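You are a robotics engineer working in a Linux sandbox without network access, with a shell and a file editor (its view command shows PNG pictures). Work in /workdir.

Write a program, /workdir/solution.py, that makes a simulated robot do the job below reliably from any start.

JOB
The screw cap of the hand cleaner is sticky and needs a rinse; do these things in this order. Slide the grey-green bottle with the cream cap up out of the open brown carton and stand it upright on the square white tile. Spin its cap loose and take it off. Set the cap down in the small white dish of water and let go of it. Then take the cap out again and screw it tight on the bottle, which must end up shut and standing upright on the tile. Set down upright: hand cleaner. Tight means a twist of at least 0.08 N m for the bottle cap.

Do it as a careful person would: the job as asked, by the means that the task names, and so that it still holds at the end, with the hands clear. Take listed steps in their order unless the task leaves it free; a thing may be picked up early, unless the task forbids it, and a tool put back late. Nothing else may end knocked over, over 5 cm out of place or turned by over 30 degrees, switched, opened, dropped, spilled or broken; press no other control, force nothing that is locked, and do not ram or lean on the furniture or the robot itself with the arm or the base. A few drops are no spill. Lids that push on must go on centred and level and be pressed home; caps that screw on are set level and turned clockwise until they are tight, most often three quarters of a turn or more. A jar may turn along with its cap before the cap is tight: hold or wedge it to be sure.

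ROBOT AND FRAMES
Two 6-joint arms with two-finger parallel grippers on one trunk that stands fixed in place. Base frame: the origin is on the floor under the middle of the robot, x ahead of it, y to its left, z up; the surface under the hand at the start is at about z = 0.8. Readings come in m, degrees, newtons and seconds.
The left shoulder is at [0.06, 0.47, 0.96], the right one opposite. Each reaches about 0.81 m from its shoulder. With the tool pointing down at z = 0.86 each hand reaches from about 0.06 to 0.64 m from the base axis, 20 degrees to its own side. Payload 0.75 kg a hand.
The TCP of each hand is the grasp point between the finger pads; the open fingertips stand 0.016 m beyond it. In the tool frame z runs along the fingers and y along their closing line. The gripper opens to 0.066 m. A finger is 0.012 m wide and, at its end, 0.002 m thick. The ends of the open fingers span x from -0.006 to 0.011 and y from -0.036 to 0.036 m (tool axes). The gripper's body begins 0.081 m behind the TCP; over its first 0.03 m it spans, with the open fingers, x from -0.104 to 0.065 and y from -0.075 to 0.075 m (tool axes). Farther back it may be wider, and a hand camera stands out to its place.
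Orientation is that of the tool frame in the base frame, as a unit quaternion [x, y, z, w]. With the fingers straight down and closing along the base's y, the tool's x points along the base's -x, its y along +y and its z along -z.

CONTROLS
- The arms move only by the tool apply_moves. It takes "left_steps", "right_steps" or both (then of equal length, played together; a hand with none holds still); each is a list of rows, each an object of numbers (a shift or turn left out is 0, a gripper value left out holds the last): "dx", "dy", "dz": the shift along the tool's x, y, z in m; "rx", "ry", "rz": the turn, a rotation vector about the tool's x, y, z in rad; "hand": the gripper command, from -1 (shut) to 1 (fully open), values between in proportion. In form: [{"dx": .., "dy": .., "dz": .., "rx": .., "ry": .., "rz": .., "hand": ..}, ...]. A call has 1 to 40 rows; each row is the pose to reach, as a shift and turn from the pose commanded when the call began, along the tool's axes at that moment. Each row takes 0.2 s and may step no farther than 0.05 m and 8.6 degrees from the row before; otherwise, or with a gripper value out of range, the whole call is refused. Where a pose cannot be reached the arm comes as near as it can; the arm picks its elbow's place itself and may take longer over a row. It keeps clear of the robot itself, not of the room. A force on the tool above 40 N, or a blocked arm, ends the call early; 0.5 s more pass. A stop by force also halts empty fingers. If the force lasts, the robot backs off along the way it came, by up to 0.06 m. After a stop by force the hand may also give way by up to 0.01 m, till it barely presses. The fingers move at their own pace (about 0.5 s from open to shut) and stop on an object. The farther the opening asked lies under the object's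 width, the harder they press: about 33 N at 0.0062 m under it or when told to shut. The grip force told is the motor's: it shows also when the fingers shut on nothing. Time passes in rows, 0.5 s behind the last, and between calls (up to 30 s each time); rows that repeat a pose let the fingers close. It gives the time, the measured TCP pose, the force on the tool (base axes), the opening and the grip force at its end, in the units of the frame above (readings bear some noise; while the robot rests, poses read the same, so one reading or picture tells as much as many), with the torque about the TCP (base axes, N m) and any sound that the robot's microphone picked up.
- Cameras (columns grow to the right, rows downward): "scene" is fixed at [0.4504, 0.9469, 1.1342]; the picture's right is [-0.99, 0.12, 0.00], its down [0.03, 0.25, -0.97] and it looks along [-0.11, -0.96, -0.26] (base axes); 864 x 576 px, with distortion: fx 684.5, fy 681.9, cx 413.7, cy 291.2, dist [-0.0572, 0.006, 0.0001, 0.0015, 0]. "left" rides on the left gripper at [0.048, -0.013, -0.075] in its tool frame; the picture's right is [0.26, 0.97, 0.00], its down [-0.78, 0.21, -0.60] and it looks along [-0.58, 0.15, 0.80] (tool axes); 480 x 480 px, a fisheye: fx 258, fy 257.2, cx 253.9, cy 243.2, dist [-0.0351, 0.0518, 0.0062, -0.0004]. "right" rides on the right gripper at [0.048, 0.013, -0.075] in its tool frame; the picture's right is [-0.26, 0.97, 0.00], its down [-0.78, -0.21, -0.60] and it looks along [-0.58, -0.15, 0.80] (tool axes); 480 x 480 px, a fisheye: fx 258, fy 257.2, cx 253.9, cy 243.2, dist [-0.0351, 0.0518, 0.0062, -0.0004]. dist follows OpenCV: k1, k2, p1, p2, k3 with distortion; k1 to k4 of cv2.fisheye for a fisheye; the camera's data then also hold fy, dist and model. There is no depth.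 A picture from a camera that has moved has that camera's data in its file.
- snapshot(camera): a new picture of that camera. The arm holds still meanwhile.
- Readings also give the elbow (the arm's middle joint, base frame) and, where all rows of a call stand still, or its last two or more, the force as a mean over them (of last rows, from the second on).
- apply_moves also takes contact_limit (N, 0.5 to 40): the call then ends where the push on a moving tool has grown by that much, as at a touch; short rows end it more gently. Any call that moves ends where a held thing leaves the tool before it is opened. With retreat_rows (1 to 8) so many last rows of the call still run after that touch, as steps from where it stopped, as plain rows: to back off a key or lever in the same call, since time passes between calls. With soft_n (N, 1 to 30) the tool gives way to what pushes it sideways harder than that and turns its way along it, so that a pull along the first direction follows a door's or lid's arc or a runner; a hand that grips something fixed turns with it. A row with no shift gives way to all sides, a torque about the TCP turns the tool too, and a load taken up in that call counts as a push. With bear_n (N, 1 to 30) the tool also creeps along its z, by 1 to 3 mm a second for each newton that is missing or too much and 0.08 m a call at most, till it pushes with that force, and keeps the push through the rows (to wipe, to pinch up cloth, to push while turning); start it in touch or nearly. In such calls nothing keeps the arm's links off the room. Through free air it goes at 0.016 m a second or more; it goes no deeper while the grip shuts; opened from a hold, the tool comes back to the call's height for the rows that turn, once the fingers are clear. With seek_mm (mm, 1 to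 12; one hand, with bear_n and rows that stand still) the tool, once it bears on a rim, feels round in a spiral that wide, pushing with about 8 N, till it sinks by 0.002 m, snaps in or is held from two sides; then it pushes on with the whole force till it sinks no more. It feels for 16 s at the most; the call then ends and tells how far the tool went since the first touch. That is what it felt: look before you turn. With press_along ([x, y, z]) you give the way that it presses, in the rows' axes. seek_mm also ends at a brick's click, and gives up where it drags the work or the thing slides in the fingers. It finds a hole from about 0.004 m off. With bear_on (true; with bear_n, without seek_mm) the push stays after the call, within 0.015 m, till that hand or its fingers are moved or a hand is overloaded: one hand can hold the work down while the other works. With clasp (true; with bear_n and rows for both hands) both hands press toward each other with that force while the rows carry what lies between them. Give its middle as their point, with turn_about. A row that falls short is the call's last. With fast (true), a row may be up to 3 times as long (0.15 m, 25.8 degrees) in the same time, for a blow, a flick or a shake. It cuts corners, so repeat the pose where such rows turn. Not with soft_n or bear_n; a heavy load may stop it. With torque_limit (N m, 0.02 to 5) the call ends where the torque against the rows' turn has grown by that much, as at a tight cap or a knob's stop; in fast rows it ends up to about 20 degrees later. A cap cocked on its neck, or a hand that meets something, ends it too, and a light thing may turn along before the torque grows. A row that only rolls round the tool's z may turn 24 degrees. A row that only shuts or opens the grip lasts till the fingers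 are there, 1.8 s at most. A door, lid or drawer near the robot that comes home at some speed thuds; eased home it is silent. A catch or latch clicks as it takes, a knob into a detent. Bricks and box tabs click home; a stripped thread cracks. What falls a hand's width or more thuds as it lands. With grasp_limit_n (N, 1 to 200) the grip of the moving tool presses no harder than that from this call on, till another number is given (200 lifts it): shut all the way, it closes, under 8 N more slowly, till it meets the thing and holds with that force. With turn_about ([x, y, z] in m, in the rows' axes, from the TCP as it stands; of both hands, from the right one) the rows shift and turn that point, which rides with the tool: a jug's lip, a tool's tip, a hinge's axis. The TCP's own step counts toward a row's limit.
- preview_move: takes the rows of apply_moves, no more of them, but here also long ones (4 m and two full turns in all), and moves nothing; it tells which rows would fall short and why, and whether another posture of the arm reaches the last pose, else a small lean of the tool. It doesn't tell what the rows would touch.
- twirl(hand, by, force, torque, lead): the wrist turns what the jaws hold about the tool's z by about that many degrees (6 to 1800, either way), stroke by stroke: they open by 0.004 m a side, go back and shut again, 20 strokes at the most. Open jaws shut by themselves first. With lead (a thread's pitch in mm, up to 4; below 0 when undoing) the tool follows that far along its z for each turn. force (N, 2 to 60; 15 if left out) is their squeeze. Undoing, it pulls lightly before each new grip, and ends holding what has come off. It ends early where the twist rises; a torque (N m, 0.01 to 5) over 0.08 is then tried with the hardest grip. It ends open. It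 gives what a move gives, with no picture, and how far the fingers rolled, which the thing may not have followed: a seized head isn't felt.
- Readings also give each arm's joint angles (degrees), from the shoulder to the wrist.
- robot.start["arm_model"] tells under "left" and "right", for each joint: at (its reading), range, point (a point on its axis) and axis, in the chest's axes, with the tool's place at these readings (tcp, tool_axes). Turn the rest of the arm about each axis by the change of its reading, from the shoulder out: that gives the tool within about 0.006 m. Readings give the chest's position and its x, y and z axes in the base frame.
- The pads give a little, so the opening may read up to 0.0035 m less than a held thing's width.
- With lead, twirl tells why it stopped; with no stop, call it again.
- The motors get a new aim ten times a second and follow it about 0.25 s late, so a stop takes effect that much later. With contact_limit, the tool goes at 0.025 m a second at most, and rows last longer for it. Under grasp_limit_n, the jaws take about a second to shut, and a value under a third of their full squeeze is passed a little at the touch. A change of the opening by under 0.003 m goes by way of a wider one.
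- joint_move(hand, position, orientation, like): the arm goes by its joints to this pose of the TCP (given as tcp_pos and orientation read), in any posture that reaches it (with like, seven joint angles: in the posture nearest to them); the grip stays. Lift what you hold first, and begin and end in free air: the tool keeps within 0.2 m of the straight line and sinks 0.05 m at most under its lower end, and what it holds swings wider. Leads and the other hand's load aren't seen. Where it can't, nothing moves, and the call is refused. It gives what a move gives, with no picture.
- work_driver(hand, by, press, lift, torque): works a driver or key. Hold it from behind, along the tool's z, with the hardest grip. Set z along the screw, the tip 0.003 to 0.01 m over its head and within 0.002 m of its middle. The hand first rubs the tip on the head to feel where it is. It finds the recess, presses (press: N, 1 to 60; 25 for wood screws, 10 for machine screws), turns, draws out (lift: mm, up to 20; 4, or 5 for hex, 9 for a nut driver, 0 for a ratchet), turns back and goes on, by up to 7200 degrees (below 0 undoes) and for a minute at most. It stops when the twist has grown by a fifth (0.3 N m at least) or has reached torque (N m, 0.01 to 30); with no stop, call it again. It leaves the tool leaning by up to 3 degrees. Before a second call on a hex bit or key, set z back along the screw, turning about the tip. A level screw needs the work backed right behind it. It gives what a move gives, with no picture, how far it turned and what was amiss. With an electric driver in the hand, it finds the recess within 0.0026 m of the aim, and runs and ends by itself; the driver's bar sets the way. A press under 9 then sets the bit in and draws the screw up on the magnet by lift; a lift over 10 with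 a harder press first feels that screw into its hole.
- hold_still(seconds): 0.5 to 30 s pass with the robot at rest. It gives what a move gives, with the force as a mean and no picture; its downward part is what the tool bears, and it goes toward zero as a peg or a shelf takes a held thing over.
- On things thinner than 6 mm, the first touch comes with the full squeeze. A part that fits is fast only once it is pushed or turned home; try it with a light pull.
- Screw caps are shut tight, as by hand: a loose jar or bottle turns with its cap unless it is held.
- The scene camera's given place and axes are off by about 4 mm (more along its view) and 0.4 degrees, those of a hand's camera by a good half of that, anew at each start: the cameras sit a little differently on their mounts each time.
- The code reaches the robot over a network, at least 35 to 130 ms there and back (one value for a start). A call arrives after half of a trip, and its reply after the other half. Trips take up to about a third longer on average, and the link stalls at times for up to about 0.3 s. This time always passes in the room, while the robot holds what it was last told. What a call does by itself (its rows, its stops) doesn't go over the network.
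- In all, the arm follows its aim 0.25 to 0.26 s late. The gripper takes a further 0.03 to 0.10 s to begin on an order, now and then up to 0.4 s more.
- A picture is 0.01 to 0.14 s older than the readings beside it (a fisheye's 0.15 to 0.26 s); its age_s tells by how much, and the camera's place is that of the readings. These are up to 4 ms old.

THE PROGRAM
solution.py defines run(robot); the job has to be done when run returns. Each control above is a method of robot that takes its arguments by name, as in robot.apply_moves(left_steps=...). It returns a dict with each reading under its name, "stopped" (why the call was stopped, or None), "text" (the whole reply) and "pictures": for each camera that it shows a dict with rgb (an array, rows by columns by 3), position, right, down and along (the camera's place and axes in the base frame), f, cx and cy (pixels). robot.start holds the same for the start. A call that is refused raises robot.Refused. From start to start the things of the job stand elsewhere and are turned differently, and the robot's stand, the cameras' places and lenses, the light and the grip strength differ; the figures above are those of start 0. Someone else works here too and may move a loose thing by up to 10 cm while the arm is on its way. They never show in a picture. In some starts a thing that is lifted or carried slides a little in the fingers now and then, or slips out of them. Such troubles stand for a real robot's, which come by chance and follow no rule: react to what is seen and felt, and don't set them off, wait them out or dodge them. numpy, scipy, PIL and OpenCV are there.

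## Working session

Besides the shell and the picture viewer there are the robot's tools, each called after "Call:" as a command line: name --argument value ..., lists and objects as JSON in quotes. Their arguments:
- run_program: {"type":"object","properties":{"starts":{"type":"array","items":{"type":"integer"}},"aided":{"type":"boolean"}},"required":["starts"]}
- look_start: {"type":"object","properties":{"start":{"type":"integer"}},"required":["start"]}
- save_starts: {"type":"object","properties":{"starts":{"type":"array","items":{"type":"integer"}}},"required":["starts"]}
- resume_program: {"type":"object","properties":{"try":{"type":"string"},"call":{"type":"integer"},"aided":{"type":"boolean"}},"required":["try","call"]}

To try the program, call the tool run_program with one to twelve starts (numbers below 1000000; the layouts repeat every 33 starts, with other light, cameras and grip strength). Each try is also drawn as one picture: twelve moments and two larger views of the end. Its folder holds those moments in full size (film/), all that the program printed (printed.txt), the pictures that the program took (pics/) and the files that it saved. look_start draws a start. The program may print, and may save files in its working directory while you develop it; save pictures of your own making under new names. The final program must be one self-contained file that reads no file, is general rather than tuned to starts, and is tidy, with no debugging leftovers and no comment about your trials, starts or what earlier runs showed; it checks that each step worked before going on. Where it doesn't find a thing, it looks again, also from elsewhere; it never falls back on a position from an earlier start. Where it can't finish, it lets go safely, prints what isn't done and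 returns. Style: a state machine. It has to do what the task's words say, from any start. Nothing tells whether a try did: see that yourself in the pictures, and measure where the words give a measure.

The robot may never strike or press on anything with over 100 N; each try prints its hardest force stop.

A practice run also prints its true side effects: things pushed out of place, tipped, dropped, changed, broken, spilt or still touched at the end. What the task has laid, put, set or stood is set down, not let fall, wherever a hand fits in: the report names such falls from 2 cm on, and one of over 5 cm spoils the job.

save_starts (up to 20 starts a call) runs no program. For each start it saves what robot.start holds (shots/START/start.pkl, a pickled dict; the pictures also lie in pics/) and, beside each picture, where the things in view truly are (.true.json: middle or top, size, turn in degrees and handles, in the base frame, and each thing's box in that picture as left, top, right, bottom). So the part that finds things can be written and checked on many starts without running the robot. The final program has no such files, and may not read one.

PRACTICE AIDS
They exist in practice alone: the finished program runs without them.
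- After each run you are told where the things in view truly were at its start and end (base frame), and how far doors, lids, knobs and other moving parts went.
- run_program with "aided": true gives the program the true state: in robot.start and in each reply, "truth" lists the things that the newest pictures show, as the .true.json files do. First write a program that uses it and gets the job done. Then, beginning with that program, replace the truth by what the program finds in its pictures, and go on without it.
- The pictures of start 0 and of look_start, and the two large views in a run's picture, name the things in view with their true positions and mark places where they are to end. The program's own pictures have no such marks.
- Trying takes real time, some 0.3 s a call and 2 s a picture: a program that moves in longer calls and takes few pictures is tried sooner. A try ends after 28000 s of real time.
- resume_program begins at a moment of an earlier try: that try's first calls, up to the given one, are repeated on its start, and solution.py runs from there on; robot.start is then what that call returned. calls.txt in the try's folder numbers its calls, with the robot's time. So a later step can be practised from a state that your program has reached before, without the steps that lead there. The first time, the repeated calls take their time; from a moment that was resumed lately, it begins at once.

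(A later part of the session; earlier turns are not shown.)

```bash
cd /workdir/dev; sed -n 1,420p p3_job.py
```

```text
TABLE, TILE_TOP, CAP_HEIGHT, CAP_OVER_FOOT, CAP_OVER_DISH_FOOT = 0.8, 0.806, 0.937, 0.132, 0.0115
WORK_AREA = (0.28, -0.28), (0.7, 0.56)
SCENE = [("scene", None, 0, 0)]
POSTS = {"left": [("left", (0.33, 0.33, 1.15), -50, 28), ("left", (0.38, 0.3, 1.2), -70, 25)],
         "right": [("right", (0.28, -0.18, 1.15), 58, 35), ("right", (0.3, -0.1, 1.2), 62, 25)]}
LOOKOUTS = [("left", (0.36, 0.26, 1.1), -8, 18), ("left", (0.34, 0.14, 1.1), -25, 18),
            ("left", (0.33, 0.37, 1.06), 10, 12)]
SIDE_GRASP, TOP_GRASP, DISH_GRASP = np.array([[0.005, 0.0, 0.009], [0.0008, 0.0, 0.013], [0.0025, 0.0, 0.012]])
SIDEWAYS = np.array([0.004, 0.004, 0.0004])
OPEN, AJAR, WIDER, NARROW, SHUT = 1.0, 0.6, 0.2, -0.04, -1.0
LONG, SHORT, LIGHT, HARD = 72, 28, 5, 12.5
LIFT, LOW_LIFT, HOVER, ON_TILE, PATIENCE = 0.105, 0.03, 0.022, 0.038, 12
GRIPPER_BLOCKS = [((-0.027, 0, 0.027), (-0.05, 0.05), (-0.05,)),
                  ((-0.02, 0.02), (-0.075, -0.05, -0.025, 0.025, 0.05, 0.075), (-0.07, -0.095)),
                  ((0.04, 0.063), (-0.025, 0.0), (-0.07, -0.092)),
                  ((-0.06, -0.08, -0.1, -0.122), (-0.025, 0.025), (-0.09, -0.13))]
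GRIPPER = np.array([(x, y, z) for xs, ys, zs in GRIPPER_BLOCKS for x in xs for y in ys for z in zs])


class Job:
    """The state machine: each state is a method that returns the next one."""

    def __init__(self, robot):
        self.link = Link(robot)
        self.arms = {side: Arm(self.link, side) for side in ("left", "right")}
        self.arm = self.arms["left"]
        # Progress; the cap is "tight", "loose" or "off".
        self.cap_state, self.freed, self.stood, self.rinsed = "tight", False, False, False
        self.setbacks, self.push = 0, HARD
        # Things as last seen. The bottle's place is that of its tight cap; a level turns UP into the seen vertical.
        self.bottle = self.cap = self.dish = self.tile = self.tile_rot = None
        self.level = self.low_level = np.eye(3)
        # The bottle's carry: the shift that is due, the place it is to reach and how high it goes.
        self.errand = self.spot = self.lift = None
        # The load: its shape, its place and axis in the tool's frame, and the tool pose at which it has support.
        self.load = self.held = self.held_axis = self.rest = None
        # For work at the table's height: the tool frame, the place to wait at, the cabinet's points.
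        self.low_frame = self.porch = self.walls = None
        # For twisting: the readings' error per degree, where the bottle is to stay, what a tight and a loose cap read.
        self.skew, self.station, self.tight_gap, self.idle_twist = np.zeros(6), None, 0.0, 0.0

    # Seeing

    def view(self, arm=None):
        arm = arm or self.arm
        picture = Picture(self.link.snapshot(arm.side), arm.mount)
        for side in (1, -1):
            picture.hide((FINGER + [0, arm.read("width") / 2, 0]) * [1, side, 1] @ arm.rot.T + arm.pos)
        if self.load is CAP and arm is self.arm:
            picture.hide(CAP_HULL @ align(UP, arm.rot @ self.held_axis).T + self.carried)
        return picture

    def visit(self, side, place, heading, lean):
        arm, frame = self.arms[side], tool_axes(heading, lean)
        if np.linalg.norm(arm.pos - place) > 0.02 or np.linalg.norm(rotvec(arm.rot @ frame.T)) > 0.1:
            arm.travel(np.array(place), frame, step=0.03, grip=SHUT if self.load and arm is self.arm else OPEN)
        return arm

    def views(self, viewpoints):
        for viewpoint in viewpoints:
            yield Picture(self.link.snapshot("scene")) if viewpoint in SCENE else self.view(self.visit(*viewpoint))

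    def track(self, picture, shape, pos, rot, shift, tilt, least=0.35):
        """The pose of a thing that lies close to where it is expected."""
        pos, rot, score = locate(picture, shape, pos, rot, shift, tilt, draws=600 if np.max(shift) < 0.005 else 3000)
        DEV.see(self, picture, shape, pos, rot, score)  #dev
        require(score > least, "lost sight of what the hand works on")
        return pos, rot

    def scan(self, picture, shape, height, least, near=None):
        """The pose of a thing anywhere in the work area or round a place; None if it does not show."""
        low, high = WORK_AREA if near is None else (near[:2] - 0.12, near[:2] + 0.12)
        if shape is TILE:
            picture.hide_carton()
        pos, rot, score = search(picture, shape, (*low, height), high)
        DEV.see(self, picture, shape, pos, rot, score, 'scan')  #dev
        return (pos, rot) if score > least else None

    @property
    def bottle_shape(self):
        return BOTTLE if self.cap_state == "tight" else BODY

    def spot_bottle(self):
        found = self.scan(self.view(), self.bottle_shape, CAP_HEIGHT, 0.52, self.bottle)
        require(found, "the bottle is not where it was")
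        self.bottle, self.level = found[0], align(UP, found[1][:, 2])

    def see_parts(self, shift=0.003, gap=None):
        """The cap's offset from its tight place on the bottle; with a gap, both are known to share an axis."""
        load, self.load = self.load, None
        picture, self.load = self.view(), load
        if gap is not None:
            self.bottle, rot = self.track(picture, capped(gap), self.bottle, self.level, shift, 1.5)
            self.level, self.cap = align(UP, rot[:, 2]), self.bottle + gap * rot[:, 2]
        rot = align(UP, self.arm.rot @ self.held_axis) if load is CAP else self.level
        self.cap, rot = self.track(picture, CAP, self.cap, rot, 0.003, 0.3)
        picture.hide(CAP_HULL @ rot.T + self.cap)
        self.bottle, _ = self.track(picture, BODY, self.bottle, self.level, shift, 0.3)
        say('  gap', (self.cap - self.bottle) @ self.level * 1000)  #dev
        return (self.cap - self.bottle) @ self.level

    def spot_low(self, shape, height, least, name):
        """Looks for a thing on the table, looks again from a porch near it and notes what stands round it."""
        arm = self.arm
        sightings = (self.scan(picture, shape, height, least) for picture in self.views(LOOKOUTS + SCENE))
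        found = next(filter(None, sightings), None)
        require(found, f"cannot find the {name}")
        arm.travel(self.porch_of(found[0]), tool_axes(arm.azimuth(found[0]), 30))
        picture = self.view()
        found = self.scan(picture, shape, height, least, found[0])
        require(found, f"the {name} is not where it was")
        place, swing = found[0], spin(arm.azimuth(found[0]) - arm.azimuth(self.bottle))
        self.porch, self.low_level = self.porch_of(place), swing @ self.level @ swing.T
        normal = (found[1] if shape is DISH else self.low_level)[:, 2]
        walls = picture.ground(picture.cabinet(), place, normal) - place
        self.walls = walls[np.abs(np.linalg.norm(walls, axis=1) - 0.14) < 0.1, :2]
        return place

    # Hand

    @property
    def up(self):
        return self.level[:, 2]

    @property
    def carried(self):
        return self.arm.pos + self.arm.rot @ self.held

    def in_hand(self, point):
        return self.arm.rot.T @ (point - self.arm.pos)

    def holding(self):
        return 0.018 < self.arm.read("width") < 0.028

    def check_load(self):
        require(self.holding(), f"the {'cap' if self.load is CAP else 'bottle'} slipped out of the fingers")

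    def take(self, load, centre, up):
        """Shuts the fingers and notes how the load lies in them and where it can be put back."""
        self.held, self.held_axis = self.in_hand(centre) * [1, 0, 1], up @ self.arm.rot
        self.arm.grip(SHUT)
        require(self.holding(), "the fingers missed the cap")
        self.load, self.rest = load, (self.arm.pos, self.arm.rot)

    def let_go(self, opening):
        self.arm.grip(opening)
        self.load = None

    def free_hand(self):
        """Opens the fingers; near the table only as far as it takes to let go, since they may be in the dish."""
        width = self.arm.read("width") + 0.006 * (self.arm.read("grip_force") > 3)
        self.let_go(np.interp(width, [0.032, 0.066], [NARROW, OPEN]) if self.arm.pos[2] < 0.9 else OPEN)

    def put_back(self):
        """Takes the load to where it last had support."""
        arm, (place, frame) = self.arm, self.rest
        if np.linalg.norm((arm.pos - place)[:2]) > 0.025:
            height = max(arm.pos[2], 1.0)
            arm.move(np.r_[arm.pos[:2], height], arm.rot)
            arm.travel(np.r_[place[:2], height], frame)
        arm.move(place, frame, step=0.008)

    def back_off(self):
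        """Leaves the work along the fingers, then inward and up."""
        arm = self.arm
        if arm.pos[2] < 1.0:
            arm.settle(arm.pos - 0.04 * arm.rot[:, 2], arm.rot, tol=0.008, tries=2, step=0.012)
            inward = arm.inward(arm.pos) * np.clip(arm.distance(arm.pos) - 0.33, 0, 0.09)
            arm.move(arm.pos + inward + max(1.01 - arm.pos[2], 0) * UP, arm.rot)

    def over(self, cap, roll=0.0):
        """The most upright tool frame that reaches the cap from above; if rolled, through a whole stroke."""
        reach = np.interp(abs(roll), [0, LONG / 2], [REACH, LOADED_REACH])
        for lean in range(40):
            frame = self.level @ tool_axes(self.arm.azimuth(cap) + roll, lean)
            if self.arm.stretch(cap - frame @ TOP_GRASP, frame) < reach:
                break
        return frame

    def beside(self, cap, goal):
        """A leaning tool frame that can carry the bottle to the goal, turned aside so that the wrist stays bent."""
        arm = self.arm
        for lean in range(40, 79):
            frames = [self.level @ tool_axes(arm.azimuth(place) + arm.sign * aside, lean)
                      for place, aside in ((cap, 15), (goal, 25))]
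            if max(arm.stretch(place + LIFT * self.up - frame @ SIDE_GRASP, frame)
                   for place, frame in zip((cap, goal), frames)) < LOADED_REACH - 0.01:
                break
        return frames[0]

    def porch_of(self, place):
        return np.r_[place[:2], 1.0] + 0.09 * self.arm.inward(place)

    def room(self, place, frame):
        """The hand's clearance at a low place from the bottle, the cabinet and the end of its reach; 3 cm is plenty."""
        body = (GRIPPER - self.held) @ frame.T
        to_bottle = np.linalg.norm(body[:, :2] + (place - self.bottle)[:2], axis=1).min() - 0.035
        to_walls = np.linalg.norm(body[:, None, :2] - self.walls, axis=2).min(initial=1)
        to_reach = 0.03 + 2 * (REACH - self.arm.stretch(place + 0.085 * UP, frame))
        return min(0.03, to_bottle, to_walls, to_reach)

    def cap_upright(self, place, roll, tip):
        """The tool frame, rolled so far from the arm's heading, that holds the cap upright but for an outward tip."""
        down = tool_axes(0, 0)
        upright = align(down @ self.held_axis, UP) @ down
        return spin(self.arm.azimuth(place)) @ turn([0, -np.radians(tip), 0]) @ spin(roll) @ upright

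    def choose_low_frame(self, place):
        """Picks a roll and a tip that leave the hand room and slant it enough to reach the bottle; gives the room."""
        needed = angle_between(-self.over(self.bottle + 0.028 * UP)[:, 2], self.up) - 5

        def merit(option):
            (roll, tip), frame = option, self.cap_upright(place, *option)
            room, slant = self.room(place, frame), angle_between(-frame[:, 2], UP)
            return (room + 2 * min(room - 0.016, 0) + 2 * min(room - 0.008, 0) - 2e-5 * abs(roll) - 2e-3 * tip
                    - 4e-3 * max(tip - 12, 0) - 1e-3 * max(slant - 12, 0) - 5e-3 * max(needed - slant, 0))

        choice = max(((roll, tip) for roll in range(-160, 161, 5) for tip in range(0, 21, 4)), key=merit)
        self.low_frame = self.low_level @ self.cap_upright(place, *choice)
        say('  room', choice, self.room(place, self.cap_upright(place, *choice)) * 1000, len(self.walls), 'slant', angle_between(-self.low_frame[:, 2], UP), 'needed', needed)  #dev
        return self.room(place, self.cap_upright(place, *choice))

    def centre_on_cap(self, rise, roll):
        """Brings the open fingers round the cap on the bottle; gives how far it stands above its tight place."""
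        for _ in range(5):
            frame = self.over(self.bottle + rise * UP, roll)
            self.arm.settle(self.cap - frame @ TOP_GRASP, frame, tol=0.0013, tries=3, swing=8, grip=AJAR)
            gap = self.see_parts(gap=np.clip((self.cap - self.bottle) @ self.up, 0, 0.007))[2]
            if np.linalg.norm((self.in_hand(self.cap) - TOP_GRASP) * [0.9, 1, 1]) < 0.0022:
                break
        return gap

    def gauge_skew(self, sweep):
        """Finds how the readings' error changes as the hand swings round the cap: shift and tilt per degree."""
        ends = []
        for roll in (sweep / 2, -sweep / 2):
            self.centre_on_cap(0.004, roll)
            ends.append(np.r_[self.bottle, rotvec(self.level)])
        self.skew, self.station = (ends[0] - ends[1]) / sweep, np.mean(ends, axis=0)[:3]
        say('  skew', self.skew[:3] * 72000, np.degrees(self.skew[3:]) * 72)  #dev

    def stroke(self, sweep):
        """Grips the cap, presses the bottle down and twists, steering against its walk; gives the twist felt.

        Short strokes press hard: each one harder than the last, unless the fingers slid down the cap.
        """
        arm, hard = self.arm, abs(sweep) == SHORT
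        push = self.push if hard else LIGHT + (sweep < 0)
        arm.anchor()
        centre, frame = self.cap, arm.rot
        start = centre - frame @ (self.in_hand(centre) * [1, 0, 1])
        walked = (self.bottle + sweep / 2 * self.skew[:3] - self.station) * [1, 1, 0]
        steer = -unit(walked) * min(0.3 * np.linalg.norm(walked), 0.002)

        def at(share):
            skew = share * sweep * self.skew
            swing = turn(skew[3:]) @ spin(share * sweep, self.up)
            return centre + skew[:3] + share * steer + swing @ (start - centre), swing @ frame

        arm.play([(*at(0), share, SHUT) for share in (0, 0, 0, 0, 0.25, 0.5, 0.75, 1, 1, 1)], push)
        require(self.holding(), "the fingers missed the cap")
        f0 = np.array(arm.read('wrist_force')); p0 = arm.pos - start; DEV.peek(self, 'pressed')  #dev
        arm.play([(*at(min(k / 9, 1)), 1, SHUT) for k in range(1, 13)], push)
        twist, slid = np.sign(sweep) * arm.rot[:, 2] @ arm.read("ft_torque"), (at(1)[0] - arm.pos) @ self.up
        if hard:
            self.push = np.clip(push + np.interp(slid, [0.001, 0.006], [1.5, -1.5]), 10, 18)
        say('  twisted', sweep, push, twist, np.array(arm.read('wrist_force')).round(), p0 * 1000, (arm.pos - at(1)[0]) * 1000, round(angle_between(-frame[:, 2], self.up))); DEV.peek(self, 'turned')  #dev
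        arm.play([(*at(1), share, SHUT) for share in (0.66, 0.33, 0)] + [(*at(1), 0, AJAR)] * 3, push)
        return twist

    def inset(self):
        """The place on the tile, from its middle, that brings a far bottle nearer to the twisting arm."""
        left = self.arms["left"]
        wish = left.inward(self.tile) * max(left.distance(self.tile) - 0.51, 0) * (not self.rinsed)
        return self.tile_rot @ np.clip(wish @ self.tile_rot, -0.025, 0.025) * [1, 1, 0]

    def off_spot(self, picture, centre, rot, rise=0.0):
        """Where the bottle's foot is from the tile's middle, given how high over the tile it is."""
        level = align(UP, self.tile_rot[:, 2])
        eye, foot = ((point - self.tile) @ level for point in (picture.eye, centre - CAP_OVER_FOOT * rot[:, 2]))
        return (eye + (foot - eye) * (eye[2] - rise) / (eye[2] - foot[2])) * [1, 1, 0]

    def miss(self, rise):
        """How far the hovering bottle is from its place on the tile, as the idle hand or the scene camera sees it."""
        side, place, _, _ = POSTS["right" if self.arm.side == "left" else "left"][0]
        bearing = np.degrees(np.arctan2(*(self.carried - place)[1::-1]))
        for picture in self.views([(side, place, bearing + 8 * self.arm.sign, 38)] + SCENE):
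            centre, rot, score = locate(picture, WHOLE_BODY, self.carried, np.eye(3), 0.02, 3, draws=5000)
            DEV.see(self, picture, WHOLE_BODY, centre, rot, score)  #dev
            picture.hide(BOTTLE_HULL @ rot.T + centre)
            tile = score > 0.55 and self.scan(picture, TILE, TILE_TOP, 0.6, self.tile)
            if tile:
                self.tile, self.tile_rot = tile
                return self.inset() - self.off_spot(picture, centre, rot, rise)
        return np.zeros(3)

    def count_setback(self, complaint):
        """Notes a step that has to be done over."""
        require(self.setbacks < PATIENCE, complaint)
        self.setbacks += 1
        say('AGAIN', complaint)  #dev

    # States

    def prepare(self):
        for side, arm in self.arms.items():
            if not arm.calibrate(self.link.robot.start["pictures"][side]):
                self.visit(*POSTS[side][0]).calibrate(self.link.snapshot(side))
        return self.survey

    def survey(self):
        """With both hands drawn back, sees where the bottle stands and picks the step that is due."""
        near, far = (POSTS[side] for side in (("left", "right") if self.freed and not self.load else ("right", "left")))
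        self.visit(*POSTS["right"][0]), self.visit(*POSTS["left"][0])
        viewpoints = [near[0], far[0], near[1], far[1], near[0], far[0], *SCENE]
        for picture, least in zip(self.views(viewpoints), [0.7] * 3 + [0.6] * 4):
            bottle = self.scan(picture, WHOLE_BODY if self.freed else BOTTLE, CAP_HEIGHT, 0.58)
            if bottle:
                picture.hide(BOTTLE_HULL @ bottle[1].T + bottle[0])
                tile = self.scan(picture, TILE, TILE_TOP, least)
                if tile:
                    break
        else:
            raise Trouble("cannot find the bottle and the tile")
        self.visit(*POSTS["right"][0]), self.visit(*POSTS["left"][0])
        (self.tile, self.tile_rot), self.bottle, self.level = tile, np.r_[bottle[0][:2], CAP_HEIGHT], np.eye(3)
        foot = self.off_spot(picture, *bottle)
        say('  off tile', np.abs(foot @ self.tile_rot)[:2].max() * 1000, foot * 1000, 'true', DEV.off_tile())  #dev
        self.stood &= np.abs(foot @ self.tile_rot)[:2].max() < ON_TILE and np.linalg.norm(foot - self.inset()) < ON_TILE
        if not self.stood and self.cap_state == "tight":
            self.errand = self.inset() - foot
            ends = self.bottle, self.bottle + self.errand
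            self.arm = min(self.arms.values(), key=lambda arm: max(map(arm.distance, ends)))
            if self.freed:
                self.count_setback("the bottle does not come to stand on the tile")
            return self.pick_bottle
        self.arm = self.arms["left"]
        return None if self.rinsed and self.cap_state == "tight" else self.face_bottle

    def pick_bottle(self):
        arm, self.spot = self.arm, self.bottle + self.errand
        approach = [(0.15, 0.03, 0, 0), (0.06, 0.005, 0.008, 2), (0.015, 0, 0.005, 1)] + [(0, 0, 0.004, 1)] * 4
        for back, rise, shift, tilt in approach:
            frame = self.beside(self.bottle, np.r_[self.spot[:2], self.bottle[2]])
            goal = self.bottle - frame @ (SIDE_GRASP + [0, 0, back]) + rise * UP
            arm.travel(goal, frame, grip=OPEN)
            arm.settle(goal, frame, tries=1 if back else 3)
            if not shift:
                self.spot_bottle()
                continue
            self.bottle, rot = self.track(self.view(), BOTTLE, self.bottle, self.level, shift, tilt, 0.52)
            self.level = align(UP, rot[:, 2])
            if not back and np.linalg.norm((self.in_hand(self.bottle) - SIDE_GRASP) * [1, 0.5, 0.7]) < 0.002:
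                break
        self.take(BOTTLE, self.bottle, self.up)
        return self.lift_bottle

    def lift_bottle(self):
        arm, (start, frame) = self.arm, self.rest
        self.lift, self.stood = LOW_LIFT if self.freed else LIFT, False
        inward = arm.inward(start) * np.clip(arm.stretch(start + self.lift * self.up, frame) - LOADED_REACH, 0, 0.014)
        for share in (0.33, 1):
            arm.move(start + share * (self.lift * self.up + inward), frame, step=0.012)
            say('  lift', arm.read('width') * 1000, (arm.pos - start) * 1000, arm.stretch(arm.pos, arm.rot) * 1000)  #dev
            self.check_load()
        centre, rot = self.track(self.view(), BOTTLE, self.carried, self.level, 0.004, 2, 0.5)
        self.held, self.held_axis = self.in_hand(centre), rot[:, 2] @ arm.rot
        require((centre - self.bottle) @ self.up > self.lift - 0.015, "the bottle did not come up")
        return self.stand_bottle

    def stand_bottle(self):
        """The first carry is guided from outside; a later one shifts the bottle by what the survey saw."""
        arm, guided = self.arm, not self.freed
        spot = np.r_[(self.spot if guided else self.bottle + self.errand)[:2], self.bottle[2] + 0.002]
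        upright = align(arm.rot @ self.held_axis, self.up) @ arm.rot
        frame = spin(arm.azimuth(spot) + arm.sign * 25 - heading_of(upright)) @ upright
        arm.move(spot - frame @ self.held + self.lift * UP, frame)
        self.check_load()
        self.rest, self.freed = (spot - frame @ self.held, frame), True
        for _ in range(3 * guided):
            arm.move(spot - frame @ self.held + HOVER * UP, frame)
            self.check_load()
            miss = self.miss(self.carried[2] - spot[2])
            say('  miss', miss * 1000, 'true', 'tile' in DEV.T and (np.subtract(DEV.T['tile']['centre'], DEV.T['bottle']['centre']) + self.inset()) * 1000, 'stretch', arm.stretch(arm.pos, arm.rot) * 1000)  #dev
            spot[:2] = (self.carried + miss)[:2]
            if np.linalg.norm(miss) < 0.012:
                break
        for rise in (0.012, 0.003, -0.003, -0.009, -0.015, -0.021):
            before = arm.pos[2]
            arm.move(spot - frame @ self.held + rise * UP, frame, step=0.008)
            say('  down', rise * 1000, (self.carried - spot) * 1000, np.array(arm.read('wrist_force')))  #dev
            self.check_load()
            if rise < 0 and before - arm.pos[2] < 0.003:
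                break
        self.let_go(OPEN)
        self.stood = True
        self.back_off()
        return self.survey

    def face_bottle(self):
        """Comes over the bottle with the left hand and sees whether the cap is on it."""
        arm = self.arm
        for rise, shift, tilt in [(0.08, 0, 0), (0.04, 0.006, 2)] + [(0.015, 0.004, 1)] * (self.cap_state == "tight"):
            frame = self.over(self.bottle + rise * self.up)
            goal = self.bottle + rise * self.up - frame @ TOP_GRASP
            arm.travel(goal, frame)
            arm.settle(goal, frame, tries=1)
            if not shift:
                self.spot_bottle()
                continue
            picture = self.view()
            self.bottle, rot = self.track(picture, self.bottle_shape, self.bottle, self.level, shift, tilt, 0.5)
            self.level = align(UP, rot[:, 2])
        if self.load:
            return self.seat_cap if self.rinsed else self.find_dish
        top, shoulder = (picture.warmth(self.bottle + spots @ self.level.T) for spots in (CAP_SPOTS, SHOULDER_SPOTS))
        say('  warmth', top, shoulder)  #dev
        if self.cap_state != "tight":
            self.cap_state = "loose" if top - shoulder > 0.05 else "off"
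```

```bash
cd /workdir/dev; sed -n 421,640p p3_job.py
```

```text
        self.cap = self.bottle + 0.002 * (self.cap_state == "loose") * self.up
        return self.find_cap if self.cap_state == "off" else self.spin_down if self.rinsed else self.unscrew

    def unscrew(self):
        """Short hard strokes break the cap loose, long light ones spin it up the thread."""
        gap, free = 0, 0
        self.gauge_skew(LONG)
        for count in range(24):
            hard = gap < 0.0008 and count % 4 < 2
            sweep = SHORT if hard else LONG
            gap = self.centre_on_cap(0.004, -sweep / 2)
            if self.cap_state == "tight":
                self.cap_state, self.tight_gap = "loose", np.clip(gap, -0.0003, 0.0003)
            gap -= self.tight_gap
            self.stroke(sweep)
            free += gap > 0.0023 and not hard
            if free == 2:
                return self.lift_cap
        raise Trouble("the cap does not come loose")

    def lift_cap(self):
        arm = self.arm
        self.centre_on_cap(0.016, 0)
        self.take(BOTTLE, self.cap, self.up)
        arm.move(arm.pos + 0.012 * self.up, arm.rot, step=0.005)
        require(self.holding(), "the cap slipped out of the fingers")
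        self.cap = self.carried
        require(self.see_parts(0.006)[2] > 0.007, "the cap did not come off")
        self.load, self.cap_state, self.held = CAP, "off", self.in_hand(self.cap)
        frame = self.over(self.bottle + 0.05 * UP)
        arm.move(self.bottle + 0.05 * UP - frame @ self.held, frame)
        return self.seat_cap if self.rinsed else self.find_dish

    def find_dish(self):
        self.dish = self.spot_low(DISH, TABLE, 0.65, "dish")
        self.choose_low_frame(self.dish)
        self.arm.travel(self.porch, self.low_frame)
        return self.dip_cap

    def dip_cap(self):
        arm, frame, up = self.arm, self.low_frame, self.low_level[:, 2]
        tipped = frame @ self.held_axis - up
        landing = (CAP_OVER_DISH_FOOT + 0.011 * np.linalg.norm(tipped)) * up + 0.012 * tipped
        for rise, shy, shift, least in ((0.075, 0.015, 0.012, 0.55), (0.035, 0, 0.005, 0.45), (0.01, 0, 0.004, 0.35)):
            goal = self.dish + landing + rise * up + shy * arm.inward(self.dish) - frame @ self.held
            arm.move(goal, frame, step=0.012)
            arm.settle(goal, frame, tol=0.0015, tries=2)
            self.check_load()
            self.dish, _ = self.track(self.view(), DISH, self.dish, self.low_level, shift, 0.7, least)
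        self.rest = self.dish + landing - 0.001 * up - frame @ self.held, frame
        arm.move(*self.rest, step=0.004)
        self.check_load()
        self.cap = self.carried - 0.012 * tipped - ((self.carried - self.dish) @ up - CAP_OVER_DISH_FOOT) * up
        say('  dipped', (self.carried - self.dish) * 1000, np.array(arm.read('wrist_force')), arm.read('width') * 1000)  #dev
        self.let_go(NARROW)
        arm.move(arm.pos + 0.04 * up, frame, step=0.008)
        self.cap, _ = self.track(self.view(), CAP_TOP, self.cap, self.low_level, SIDEWAYS, 0.3)
        self.rinsed = True
        return self.fetch_cap

    def find_cap(self):
        """Comes over a cap that got away."""
        arm = self.arm
        self.cap = self.spot_low(CAP_TOP, TABLE + 0.01, 0.82, "cap")
        self.held, self.held_axis = DISH_GRASP, -UP
        require(self.choose_low_frame(self.cap) > 0.002, "the hand has no room to pick up the cap")
        arm.travel(self.porch, self.low_frame, grip=NARROW)
        for rise, shy, shift in ((0.09, 0.03, 0.012), (0.05, 0.008, 0.006)):
            goal = self.cap + rise * UP + shy * arm.inward(self.cap) - self.low_frame @ DISH_GRASP
            arm.settle(goal, self.low_frame, tol=0.002, tries=2, step=0.012)
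            self.cap, _ = self.track(self.view(), CAP_TOP, self.cap, self.low_level, shift, 0.3, 0.5)
        return self.fetch_cap

    def fetch_cap(self):
        """The fingers pass the cap's top opened wider than the dish's floor would let them."""
        arm, frame, up = self.arm, self.low_frame, self.low_level[:, 2]
        clearance = 0.008 * np.radians(angle_between(-frame[:, 2], up))

        def hover(rise, grip, tries):
            arm.settle(self.cap + rise * up - frame @ DISH_GRASP, frame, tries=tries, grip=grip)
            self.cap, _ = self.track(self.view(), CAP_TOP, self.cap, self.low_level, SIDEWAYS, 0.3)
            return self.in_hand(self.cap + rise * up) - DISH_GRASP

        for _ in range(5):
            if abs(hover(0.022, WIDER, 3)[1]) < 0.002 and hover(0.006, WIDER, 1)[2] < 0.003:
                break
        for _ in range(3):
            if np.linalg.norm(hover(clearance, NARROW, 2) * [1, 0.6, 0.7]) < 0.002:
                break
        require(self.in_hand(self.cap)[2] < DISH_GRASP[2] + 0.007, "the fingers do not get round the cap")
        self.take(CAP, self.cap, unit(up - (up @ arm.rot[:, 1]) * arm.rot[:, 1]))
        arm.move(arm.pos + 0.075 * up, frame, step=0.008)
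        self.check_load()
        arm.move(self.porch, frame, step=0.012)
        self.check_load()
        return self.face_bottle if self.rinsed else self.find_dish

    def seat_cap(self):
        """Centres the cap just over the neck and lowers it; each new try allows for how it drifted on the way down."""
        arm = self.arm
        frames = [self.level @ self.cap_upright(self.bottle, roll, tip)
                  for tip in (0, 2.5, 5) for roll in (0, 50, -50, 100, -100, 150, -150)]
        frame = min(frames, key=lambda frame: max(arm.stretch(self.bottle + 0.028 * UP, frame), REACH))
        high = align(frame[:, 2], self.over(self.bottle + 0.045 * UP)[:, 2]) @ frame
        arm.travel(self.bottle + 0.045 * UP - high @ self.held, high)
        say('  slant', angle_between(-frame[:, 2], UP), 'stretch', arm.stretch(self.bottle + 0.028 * UP, frame) * 1000)  #dev
        drift = -0.0005 * arm.inward(self.bottle)[:2]

        def look(shift=0.003):
            self.check_load()
            self.cap = self.carried
            gap = self.see_parts(shift)
            self.held = self.in_hand(self.cap)
            return gap

        def hover(rise, shift):
            arm.settle(self.bottle + self.level @ np.r_[-drift, rise] - frame @ self.held, frame, tol=0.0006, tries=3)
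            return look(shift)

        hover(0.026, 0.008)
        for highest in (0.0046, 0.0046, 0.0046, 0.006, 0.007):
            hover(0.017, 0.005)
            for _ in range(6):
                above = hover(0.0105, 0.003)
                if np.linalg.norm(above[:2] + drift) < 0.0009:
                    break
            arm.trim(arm.pos + (0.0015 - above[2]) * self.up, arm.rot, step=0.003)
            below = look()
            sunk = below[2] < 0.0034
            if below[2] < highest and np.linalg.norm(below[:2]) < (0.0022 if sunk else 0.001):
                self.let_go(AJAR)
                self.cap_state, frame = "loose", self.over(self.bottle + 0.03 * UP)
                arm.move(arm.pos + 0.015 * self.up, arm.rot, step=0.008)
                arm.travel(self.cap + 0.02 * self.up - frame @ TOP_GRASP, frame)
                return self.spin_down
            say('  seat missed')  #dev
            drift = np.clip(0.7 * (below - above)[:2], -0.002, 0.002)
        raise Trouble("the cap does not go onto the neck")

    def spin_down(self):
        """Long light strokes, until the cap is twice seen at the foot of the thread."""
        twists, home = [], 0
        self.gauge_skew(-LONG)
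        for _ in range(11):
            gap = self.centre_on_cap(0.004, LONG / 2) - self.tight_gap
            if gap > 0.0045:
                self.count_setback("the cap sits askew on the neck")
                return self.lift_cap
            twists.append(self.stroke(-LONG))
            home += gap < 0.0007
            if home == 2:
                self.idle_twist = np.median(twists)
                return self.tighten
        self.count_setback("the cap does not screw down")
        return self.unscrew

    def tighten(self):
        """Short hard strokes, until the twist has risen well over the idle one or the cap has long ceased to sink."""
        gaps, firm, self.push = [], 0, HARD
        for _ in range(5):
            gaps.append(self.centre_on_cap(0.004, SHORT / 2) - self.tight_gap)
            firm += self.stroke(-SHORT) - self.idle_twist > 0.11
            if firm == 3:
                break
        require(np.mean(gaps) < 0.0008, "the cap is not down on the bottle")
        self.cap_state = "tight"
        self.let_go(OPEN)
        self.back_off()
        return self.survey

    def recover(self):
        """Frees the hand, unless it has the cap, and starts over from a fresh look."""
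        for arm in self.arms.values():
            arm.lag[:] = 0
        if self.load is BOTTLE and self.holding():
            self.put_back()
        if self.load is not CAP or not self.holding():
            self.free_hand()
        self.back_off()
        return self.survey

    def give_up(self):
        if self.load and self.holding():
            self.put_back()
        self.free_hand()
        self.back_off()

    def setback(self, trouble):
        self.setbacks += 1
        print(f"Setback: {trouble}.")
        say('SETBACK', trouble, traceback.format_exc() if not isinstance(trouble, Trouble) else ''); self.link.snapshot('scene'); self.link.snapshot(self.arm.side); say(DEV.state())  #dev
        return self.recover if self.setbacks <= PATIENCE else self.give_up if self.setbacks <= PATIENCE + 2 else None

    def report(self):
        steps = {"standing the bottle on the tile": self.stood, "rinsing the cap": self.rinsed,
                 "shutting the bottle": self.cap_state == "tight"}
        missing = [step for step, done in steps.items() if not done]
        if missing:
            print(f"Not done: {', '.join(missing)}.")
        else:
            print("The cap is rinsed and tight, and the bottle stands on the tile.")


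def run(robot):
    job = Job(robot)
    DEV.truth(robot.start)  #dev
    state = job.prepare
    while state:
        try:
            say('==', state.__name__, job.arm.side, job.link.reading['time'])  #dev
            state = state()
        except (Trouble, robot.Refused, ValueError) as trouble:
            state = job.setback(trouble)
        except Exception: say(traceback.format_exc()); print(traceback.format_exc()); state = None  #dev
    job.report()
    DEV.save()  #dev
```

```bash
cd /workdir/dev; cat p1_vision.py p9_dev.py
```

```text
OPPONENT = np.float32([[0.33, 2.0, 0.6], [0.33, -2.0, 0.6], [0.33, 0.0, -1.2]])
FINGER = np.array([[-0.002, -0.001, 0.017], [0.0105, -0.001, 0.017], [-0.002, 0.002, 0.017], [0.0105, 0.002, 0.017],
                   [-0.028, 0.005, -0.06], [0.03, 0.005, -0.06], [-0.028, 0.04, -0.06], [0.025, 0.04, -0.06]])


class Picture:
    """A camera picture with its lens, its edges and a mask of the pixels that nothing near hides."""

    def __init__(self, data, mount=np.zeros(3)):
        self.data = data
        self.axes = np.array([data["right"], data["down"], data["along"]])
        self.eye = np.array(data["position"]) + mount @ self.axes
        self.rgb = cv2.GaussianBlur(np.float32(data["rgb"]), (0, 0), 0.7)
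        self.colour = self.rgb @ OPPONENT
        self.free = np.ones(self.rgb.shape[:2], np.uint8)
        self.fields = {}

    def project(self, points):
        x, y, z = np.moveaxis((points - self.eye) @ self.axes.T, -1, 0)
        k = self.data["dist"]
        if self.data["model"] == "fisheye":
            radius = np.hypot(x, y)
            angle = np.arctan2(radius, z)
            gain = angle * np.polyval([*k[3::-1], 1], np.minimum(angle, 1.3) ** 2) / np.maximum(radius, 1e-9)
            u, v = x * gain, y * gain
        else:
            a, b = x / np.maximum(z, 0.01), y / np.maximum(z, 0.01)
            square = np.minimum(a * a + b * b, 1.5)
            gain = np.polyval([k[4], k[1], k[0], 1], square)
            u = a * gain + 2 * k[2] * a * b + k[3] * (square + 2 * a * a)
            v = b * gain + 2 * k[3] * a * b + k[2] * (square + 2 * b * b)
        return np.stack([u * self.data["f"] + self.data["cx"], v * self.data["fy"] + self.data["cy"]], -1)

    def ground(self, pixels, point, normal):
        """Where the rays of these pixels meet a plane; rays that miss it are left out."""
        flat = (pixels - [self.data["cx"], self.data["cy"]]) / [self.data["f"], self.data["fy"]]
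        angles = np.linspace(0, 1.3, 60)
        side = self.project(self.eye + np.c_[np.sin(angles), 0 * angles, np.cos(angles)] @ self.axes)
        angle = np.interp(np.linalg.norm(flat, axis=1), (side[:, 0] - self.data["cx"]) / self.data["f"], angles)
        rays = np.c_[unit(flat) * np.sin(angle)[:, None], np.cos(angle)] @ self.axes
        rays = rays[rays @ normal < -0.05]
        return self.eye + rays * ((point - self.eye) @ normal / (rays @ normal))[:, None]

    def hide(self, corners):
        """Masks the convex body with these corners."""
        share = np.linspace(0, 1, 6)[:, None, None, None]
        pixels = self.project(share * corners[:, None] + (1 - share) * corners).reshape(-1, 2)
        cv2.fillConvexPoly(self.free, cv2.convexHull(np.int32(np.round(pixels))), 0)
        self.fields = {}

    @staticmethod
    def sample(image, pixels):
        pixels = np.float32(pixels if pixels.ndim == 3 else pixels[None])
        return cv2.remap(image, pixels, None, cv2.INTER_LINEAR, borderValue=0)

    def tones(self):
        """Blueness and brightness of each pixel, relative to the table's."""
        red, green, blue = np.moveaxis(self.rgb + 10, -1, 0)
        blueness = np.log(blue / red)
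        bright = green > np.percentile(green, 60)
        table = bright & (blueness < np.percentile(blueness[bright], 70))
        return blueness - np.median(blueness[table]), green / np.median(green[table])

    def warmth(self, points):
        """How much redder than green the picture is at most of these points."""
        red, green, _ = self.sample(self.rgb, self.project(points))[0].T + 10
        return np.median(np.log(red / green))

    def hide_carton(self):
        blueness, brightness = self.tones()
        brown = cv2.morphologyEx(np.uint8((blueness < -0.3) & (brightness < 0.85)), cv2.MORPH_OPEN, np.ones((3, 3)))
        self.free[cv2.dilate(brown, cv2.getStructuringElement(cv2.MORPH_ELLIPSE, (11, 11))) > 0] = 0
        self.fields = {}

    def cabinet(self):
        """Pixels of the blue cabinet, with its worn grey edges."""
        blueness, brightness = self.tones()
        dark = (brightness < 0.7) & (self.free > 0)
        core = cv2.morphologyEx(np.uint8(dark & (blueness > 0.3)), cv2.MORPH_OPEN, np.ones((5, 5)))
        whole = (cv2.dilate(core, np.ones((25, 25))) > 0) & dark & (blueness > 0.08)
        return np.argwhere(cv2.dilate(np.uint8(whole), np.ones((3, 3)))[::3, ::3])[:, ::-1] * 3.0

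    def field(self, blur):
        """Edge directions as doubled angles, of length near 1 on a clear edge."""
        if blur not in self.fields:
            smooth = cv2.GaussianBlur(self.colour, (0, 0), 0.8)
            gx, gy = cv2.Sobel(smooth, -1, 1, 0, scale=1 / 8), cv2.Sobel(smooth, -1, 0, 1, scale=1 / 8)
            xx, yy, xy = (gx * gx).sum(2), (gy * gy).sum(2), (gx * gy).sum(2)
            field = np.dstack([xx - yy, 2 * xy]) * (self.free / (xx + yy + 12))[..., None]
            self.fields[blur] = cv2.GaussianBlur(np.float32(field), (0, 0), blur) if blur else np.float32(field)
        return self.fields[blur]

    def trace(self, points, tangents):
        """Pixels of outline points and the outline's normals there."""
        pixels = self.project(points)
        along = unit(self.project(points + 1e-4 * tangents) - pixels)
        return pixels, np.stack([-along[..., 1], along[..., 0]], -1)


class Lathe:
    """A turned shape, given as (radius, height, weight of the crease there) from the bottom up."""

    def __init__(self, profile, solid=True):
        self.profile, self.solid, self.least = np.array(profile, float), solid, 0.5

    def outline(self, eye):
        """Points, tangents and weights of the edges that show from the eye, all in the shape's frame."""
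        r, z, crease = self.profile.T
        out, up, distance, bearing = np.diff(z), -np.diff(r), np.hypot(*eye[:2]), np.arctan2(eye[1], eye[0])
        level = out * r[1:] - up * (eye[2] - z[1:])
        edges = []
        for k in range(1, len(r) - 1):
            angles = np.linspace(0, 2 * np.pi, int(16 + 1100 * r[k]), endpoint=False)
            below, above = (out[j] * distance * np.cos(angles) > level[j] for j in (k - 1, k))
            weights = np.where(below != above, 1.0, below * crease[k])
            edges += [(r[k], z[k], a, 0, 0, w) for a, w in zip(angles, weights) if w > 0]
        for k in np.flatnonzero(np.abs(level) < np.abs(out) * distance):
            grazing, side = np.arccos(level[k] / (out[k] * distance)), distance / np.hypot(distance, eye[2] - z[k])
            count = int(np.hypot(side * out[k], up[k]) / 0.003)
            edges += [(r[k] - f * up[k], z[k] + f * out[k], a, -up[k], out[k], 1)
                      for f in (np.arange(count) + 0.5) / max(count, 1) for a in (grazing, -grazing)]
        radius, height, angle, flare, rise, weights = np.array(edges).T
        cos, sin, level = np.cos(angle + bearing), np.sin(angle + bearing), rise == 0
        points = np.c_[radius * cos, radius * sin, height]
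        tangents = unit(np.c_[flare * cos - level * sin, flare * sin + level * cos, rise])
        if self.solid:
            rays = points + unit(eye - points) * np.arange(0.002, 0.12, 0.002)[:, None, None]
            weights *= (np.hypot(rays[..., 0], rays[..., 1]) > np.interp(rays[..., 2], z, r) - 0.0003).all(0)
        return points[weights > 0], tangents[weights > 0], weights[weights > 0]


class Wire:
    """A shape of straight edges, each given by its two ends."""

    def __init__(self, segments, spacing):
        rows = [(a + f * (b - a), unit(b - a)) for a, b in np.array(segments, float)
                for f in np.linspace(0.08, 0.92, max(2, int(np.linalg.norm(b - a) / spacing)))]
        (self.points, self.tangents), self.least = np.array(rows).transpose(1, 0, 2), 0.8

    def outline(self, eye):
        return self.points, self.tangents, np.ones(len(self.points))


def agreement(picture, shape, pos, rot, changes, blur):
    """How well the outline lies on edges, for each change (shift, turn) of the pose."""
    points, tangents, weights = shape.outline((picture.eye - pos) @ rot)
    turns = (turn(changes[:, 3:]) @ rot).transpose(0, 2, 1)
    pixels, normals = picture.trace(points @ turns + (pos + changes[:, :3])[:, None], tangents @ turns)
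    field, (nx, ny) = picture.sample(picture.field(blur), pixels), np.moveaxis(normals, -1, 0)
    shown = picture.sample(picture.free, pixels) @ weights
    matches = field[..., 0] * (nx * nx - ny * ny) + field[..., 1] * 2 * nx * ny
    return matches @ weights / np.maximum(shown, shape.least * weights.sum())


def refine(picture, shape, pos, rot, prior, spread, spans=(6, 4, 3, 2, 2, 2)):
    """Draws the outline onto the nearest edges; the prior pose holds it within about the spread."""
    for span in spans:
        points, tangents, weights = shape.outline((picture.eye - pos) @ rot)
        arms = points @ rot.T
        pixels, normals = picture.trace(arms + pos, tangents @ rot.T)
        steps = np.arange(-span - 1, span + 1.1, 0.5)
        across = pixels[:, None] + steps[:, None] * normals[:, None]
        sideways = normals[:, None, ::-1] * [-1, 1]
        colours = sum(picture.sample(picture.colour, across + k * sideways) for k in (-1.5, 0, 1.5)) / 3
        strength = np.linalg.norm(colours[:, 2:] - colours[:, :-2], axis=2)
        left, mid, right = strength[:, :-2], strength[:, 1:-1], strength[:, 2:]
        peaks = np.sqrt(mid) * (mid >= left) * (mid >= right) * picture.sample(picture.free, across)[:, 2:-2]
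        pick = np.arange(len(peaks)), (peaks * np.exp(-0.5 * (steps[2:-2] / (0.7 * span)) ** 2)).argmax(1)
        misses = steps[2:-2][pick[1]] + 0.25 * (right - left)[pick] / np.maximum((2 * mid - left - right)[pick], 1e-6)
        weights = weights * peaks[pick] ** 4 / (peaks[pick] ** 4 + 25)
        nudged = picture.project(arms + pos + 1e-4 * np.eye(3)[:, None])
        slopes = ((nudged - pixels) * normals).sum(2).T / 1e-4
        slopes, misses = np.c_[slopes, np.cross(arms, slopes)], np.where(weights > 0, misses, 0)
        drift, change = np.r_[pos - prior[0], rotvec(rot @ prior[1].T)], np.zeros(6)
        for _ in range(4):
            trusted = slopes.T * (0.5 * weights / (1 + ((misses - slopes @ change) / (0.3 * span)) ** 2))
            change = np.linalg.solve(trusted @ slopes + np.diag(spread ** -2.0), trusted @ misses - drift / spread ** 2)
        pos, rot = pos + change[:3], turn(change[3:]) @ rot
    return pos, rot


def locate(picture, shape, pos, rot, shift, tilt, twist=0.1, draws=2500):
    """Best pose of the shape within about this shift (m) and tilt (degrees) of the guess, and its score."""
    spread, random = np.r_[np.ones(3) * shift, np.radians([tilt, tilt, twist])], np.random.default_rng(0)
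    changes = random.normal(size=(draws, 6)) * spread
    for blur, jitter in ((3.5, 0.25), (2.0, 0.1), (1.0, 0)):
        scores = agreement(picture, shape, pos, rot, changes, blur)
        best = changes[np.argsort(-scores)[:24]]
        copies = np.repeat(best, draws // 60, 0)
        changes = np.vstack([best, copies + random.normal(size=copies.shape) * spread * jitter])
    poses = [refine(picture, shape, pos + c[:3], turn(c[3:]) @ rot, (pos, rot), spread) for c in best[:12:3]]
    scores = [agreement(picture, shape, *pose, np.zeros((1, 6)), 0)[0] for pose in poses]
    return *poses[int(np.argmax(scores))], max(scores)


def search(picture, shape, low, high):
    """The best upright pose of the shape between two corners above the table, and its score."""
    random, hits, twist = np.random.default_rng(0), [], 45.0 * (shape is TILE)
    probes, has_tone = TONES.get(shape, BOTTLE_TONE)
    fitting = np.uint8(has_tone(*picture.tones())) * picture.free

    def likeness(places, turns):
        pixels = picture.project(probes @ turns.transpose(0, 2, 1) + places[:, None])
        return picture.sample(fitting, pixels).mean(1) / np.maximum(picture.sample(picture.free, pixels).mean(1), 0.5)

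    def best(pos, rot, changes, blur, count):
        changes = changes[likeness(pos + changes[:, :3], turn(changes[:, 3:]) @ rot) > 0.65]
        scores = agreement(picture, shape, pos, rot, changes, blur) if len(changes) else []
        return [(scores[k], pos + changes[k, :3], turn(changes[k, 3:]) @ rot) for k in np.argsort(scores)[-count:]]

    def leaders(count):
        return [hit[1:] for hit in sorted(hits, key=lambda hit: -hit[0])[:count]]

    coarse, fine = np.array([0.032, 0.032, 0.02, 0.04, 0.04, np.radians(twist)]), np.array([1, 1, 1, 6, 6, twist / 3])
    columns, rows = (np.arange(a + 0.03, b + 0.03, 0.06) for a, b in zip(low[:2], high[:2]))
    for cell in np.array([(x, y, low[2]) for y in rows for x in columns]):
        hits += best(cell, np.eye(3), random.uniform(-1, 1, (2500, 6)) * coarse, 1.5, 6)
    for count, size, blur in ((40, 0.004, 1.0), (12, 0.002, 0.6)):
        hits = [hit for pose in leaders(count)
                for hit in best(*pose, random.normal(size=(250, 6)) * size * fine, blur, 1)]
    fits = [locate(picture, shape, *pose, 0.006, 2, 0.1 + twist / 15, 600) for pose in leaders(4)]
    fits = [fit for fit in fits if likeness(fit[0][None], fit[1][None]) > 0.7]
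    return max(fits, key=lambda fit: fit[2], default=(None, None, 0))


BODY_PROFILE = [(0.031, -0.062, 0), (0.031, -0.0343, 0), (0.0252, -0.0171, 0.7), (0.0098, -0.0081, 0)]
CAP_PROFILE = [(0.0098, -0.0076, 0), (0.0126, -0.0076, 0), (0.0126, 0.0053, 0.4), (0.0112, 0.0075, 0.5), (0, 0.0075, 0)]


def rings(*circles):
    """Points on level circles, each given as (radius, height)."""
    return np.array([(r * np.cos(a), r * np.sin(a), z) for a in np.arange(12) * np.pi / 6 for r, z in circles])


def is_white(blueness, brightness):
    return (blueness > 0.06) & (brightness > 0.7)


def is_cream(blueness, brightness):
    return (blueness < -0.06) & (brightness > 0.68) | (brightness > 1.05)


def capped(gap):
    """The bottle with its cap so far above its tight place."""
    return Lathe(BODY_PROFILE + [(r, z + gap, crease) for r, z, crease in CAP_PROFILE])


BOTTLE = capped(0)
BODY = Lathe(BODY_PROFILE + [(0, -0.0081, 0)])
WHOLE_BODY = Lathe([(0, -0.132, 0), (0.029, -0.132, 0), (0.031, -0.13, 0)] + BODY_PROFILE[1:] + [(0, -0.0081, 0)])
CAP = Lathe(CAP_PROFILE)
CAP_TOP = Lathe([(0.0126, -0.002, 0), (0.0126, 0.001, 0)] + CAP_PROFILE[2:])
DISH = Lathe([(0, 0, 0), (0.02, 0, 0), (0.0295, 0.007, 0), (0.0357, 0.027, 1), (0.0345, 0.027, 0), (0.029, 0.0123, 0.8),
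              (0, 0.0123, 0)], solid=False)
SQUARE = 0.075 * np.array([[1, 1, 0], [-1, 1, 0], [-1, -1, 0], [1, -1, 0]])
TILE = Wire(np.stack([SQUARE, np.roll(SQUARE, 1, 0)], 1), 0.007)
FINGER_EDGES = np.array([[(-0.001, 0, 0.016), (-0.0132, 0.003, -0.02)], [(-0.001, 0, 0.016), (0.0092, 0, 0.016)],
                         [(0.0092, 0.0002, 0.016), (0.0137, 0.0116, -0.008)]])
CAP_HULL = rings((0.0145, -0.009), (0.0145, 0.009))
BOTTLE_HULL = rings((0.035, -0.135), (0.035, -0.025), (0.015, 0.009))
CAP_SPOTS, SHOULDER_SPOTS = rings((0.006, 0.0075)), rings((0.021, -0.015))
BOTTLE_TONE = rings((0.022, -0.03), (0.022, -0.05))[::3], lambda blueness, brightness: blueness < 0.04
TONES = {TILE: (np.vstack([0.8 * SQUARE, 0.4 * (SQUARE + np.roll(SQUARE, 1, 0)), 0.4 * SQUARE]), is_white),
         DISH: (0.16 * SQUARE + [0, 0, 0.018], is_white),
         CAP_TOP: (CAP_SPOTS[::2], is_cream)}
import pickle, time, traceback; np.set_printoptions(suppress=True, linewidth=200)
class Dev:
    def __init__(self): self.out = open('out.txt', 'w'); self.log = []; self.n = 0; self.T = {}; self.job = None; self.fits = []; self.r = None
    def say(self, *a): print(f'[{self.n}]', *[np.round(x, 1) if isinstance(x, np.ndarray) else round(x, 2) if isinstance(x, float) else x for x in a], file=self.out, flush=True)
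    def truth(self, r):
        for t in r.get('truth', []):
            k = {'hand cleaner bottle': 'bottle', 'bottle cap': 'cap', 'baking tile': 'tile', 'mixing dish': 'dish', 'open carton': 'carton'}.get(t['name'])
            if k and 'centre' in t:
                if k in ('tile', 'dish', 'carton') and k in self.T and np.linalg.norm(np.subtract(t['centre'], self.T[k]['centre'])) > 0.004: self.say('  !!MOVED', k, self.T[k]['centre'], t['centre'])
                self.T[k] = t
    def call(self, name, r):
        self.n += 1; self.r = r; self.log.append((self.n, name, {k: v for k, v in r.items() if k not in ('pictures', 'truth')}))
        x = ' | '.join(t for t in r['text'].split('\n') if 'joints allow' not in t and not t.startswith(('left_', 'right_', 'chest', 'time', 'stops so far')))
        if x.strip(): self.say('  !!', x[:260])
    def snap(self, cam, r):
        self.n += 1; self.truth(r); self.log.append((self.n, 'snap ' + cam, dict(truth=dict(self.T))))
    def state(self):
        f = lambda t: f"{np.round(np.array(t['centre']) * 1000).astype(int)} y{t['yaw']:.0f} t{t['tilt']}"
        return ' '.join(k[0].upper() + f(self.T[k]) for k in ('bottle', 'cap') if k in self.T)
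    def fit(self, picture, shape, pos, rot, score):
        name = next((k for k, v in globals().items() if v is shape), 'BOTTLE')
        self.fits.append((self.n, name, picture.eye, picture.axes, np.packbits(picture.free), pos, rot, score))
    def see(self, job, picture, shape, pos, rot, score, word='see'):
        if pos is None: return self.say('  ' + word, next((k for k, v in globals().items() if v is shape), 'BOTTLE'), 'nothing')
        self.fit(picture, shape, pos, rot, score); name = self.fits[-1][1]
        t = self.T.get({'TILE': 'tile', 'DISH': 'dish'}.get(name))
        self.say('  ' + word, name, score, (pos * 1000).round().astype(int), 'tilt', np.degrees(rotvec(align(UP, rot[:, 2])))[:2], 'hand', job.in_hand(pos) * 1000, t['centre'] if t else self.state())
    def off_tile(self):
        if 'tile' in self.T and 'bottle' in self.T: o = np.subtract(self.T['bottle']['centre'], self.T['tile']['centre']) * 1000; return f"{np.abs(o @ spin(self.T['tile']['yaw']))[:2].max():.0f} {o[:2].round()}"
    PEEK = False
    def peek(self, job, word):
        if self.PEEK: job.link.snapshot('scene'); b, c = (np.array(self.T[k]['centre']) * 1000 for k in ('bottle', 'cap')); self.say('   peek', word, c[:2].round().astype(int), (c - b)[:2].round().astype(int), self.T['bottle']['tilt'], self.T['bottle']['yaw'], self.T['cap']['yaw'])
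    def save(self): pickle.dump((self.log, self.fits), open('log.pkl', 'wb'))
DEV = Dev(); say = DEV.say
```

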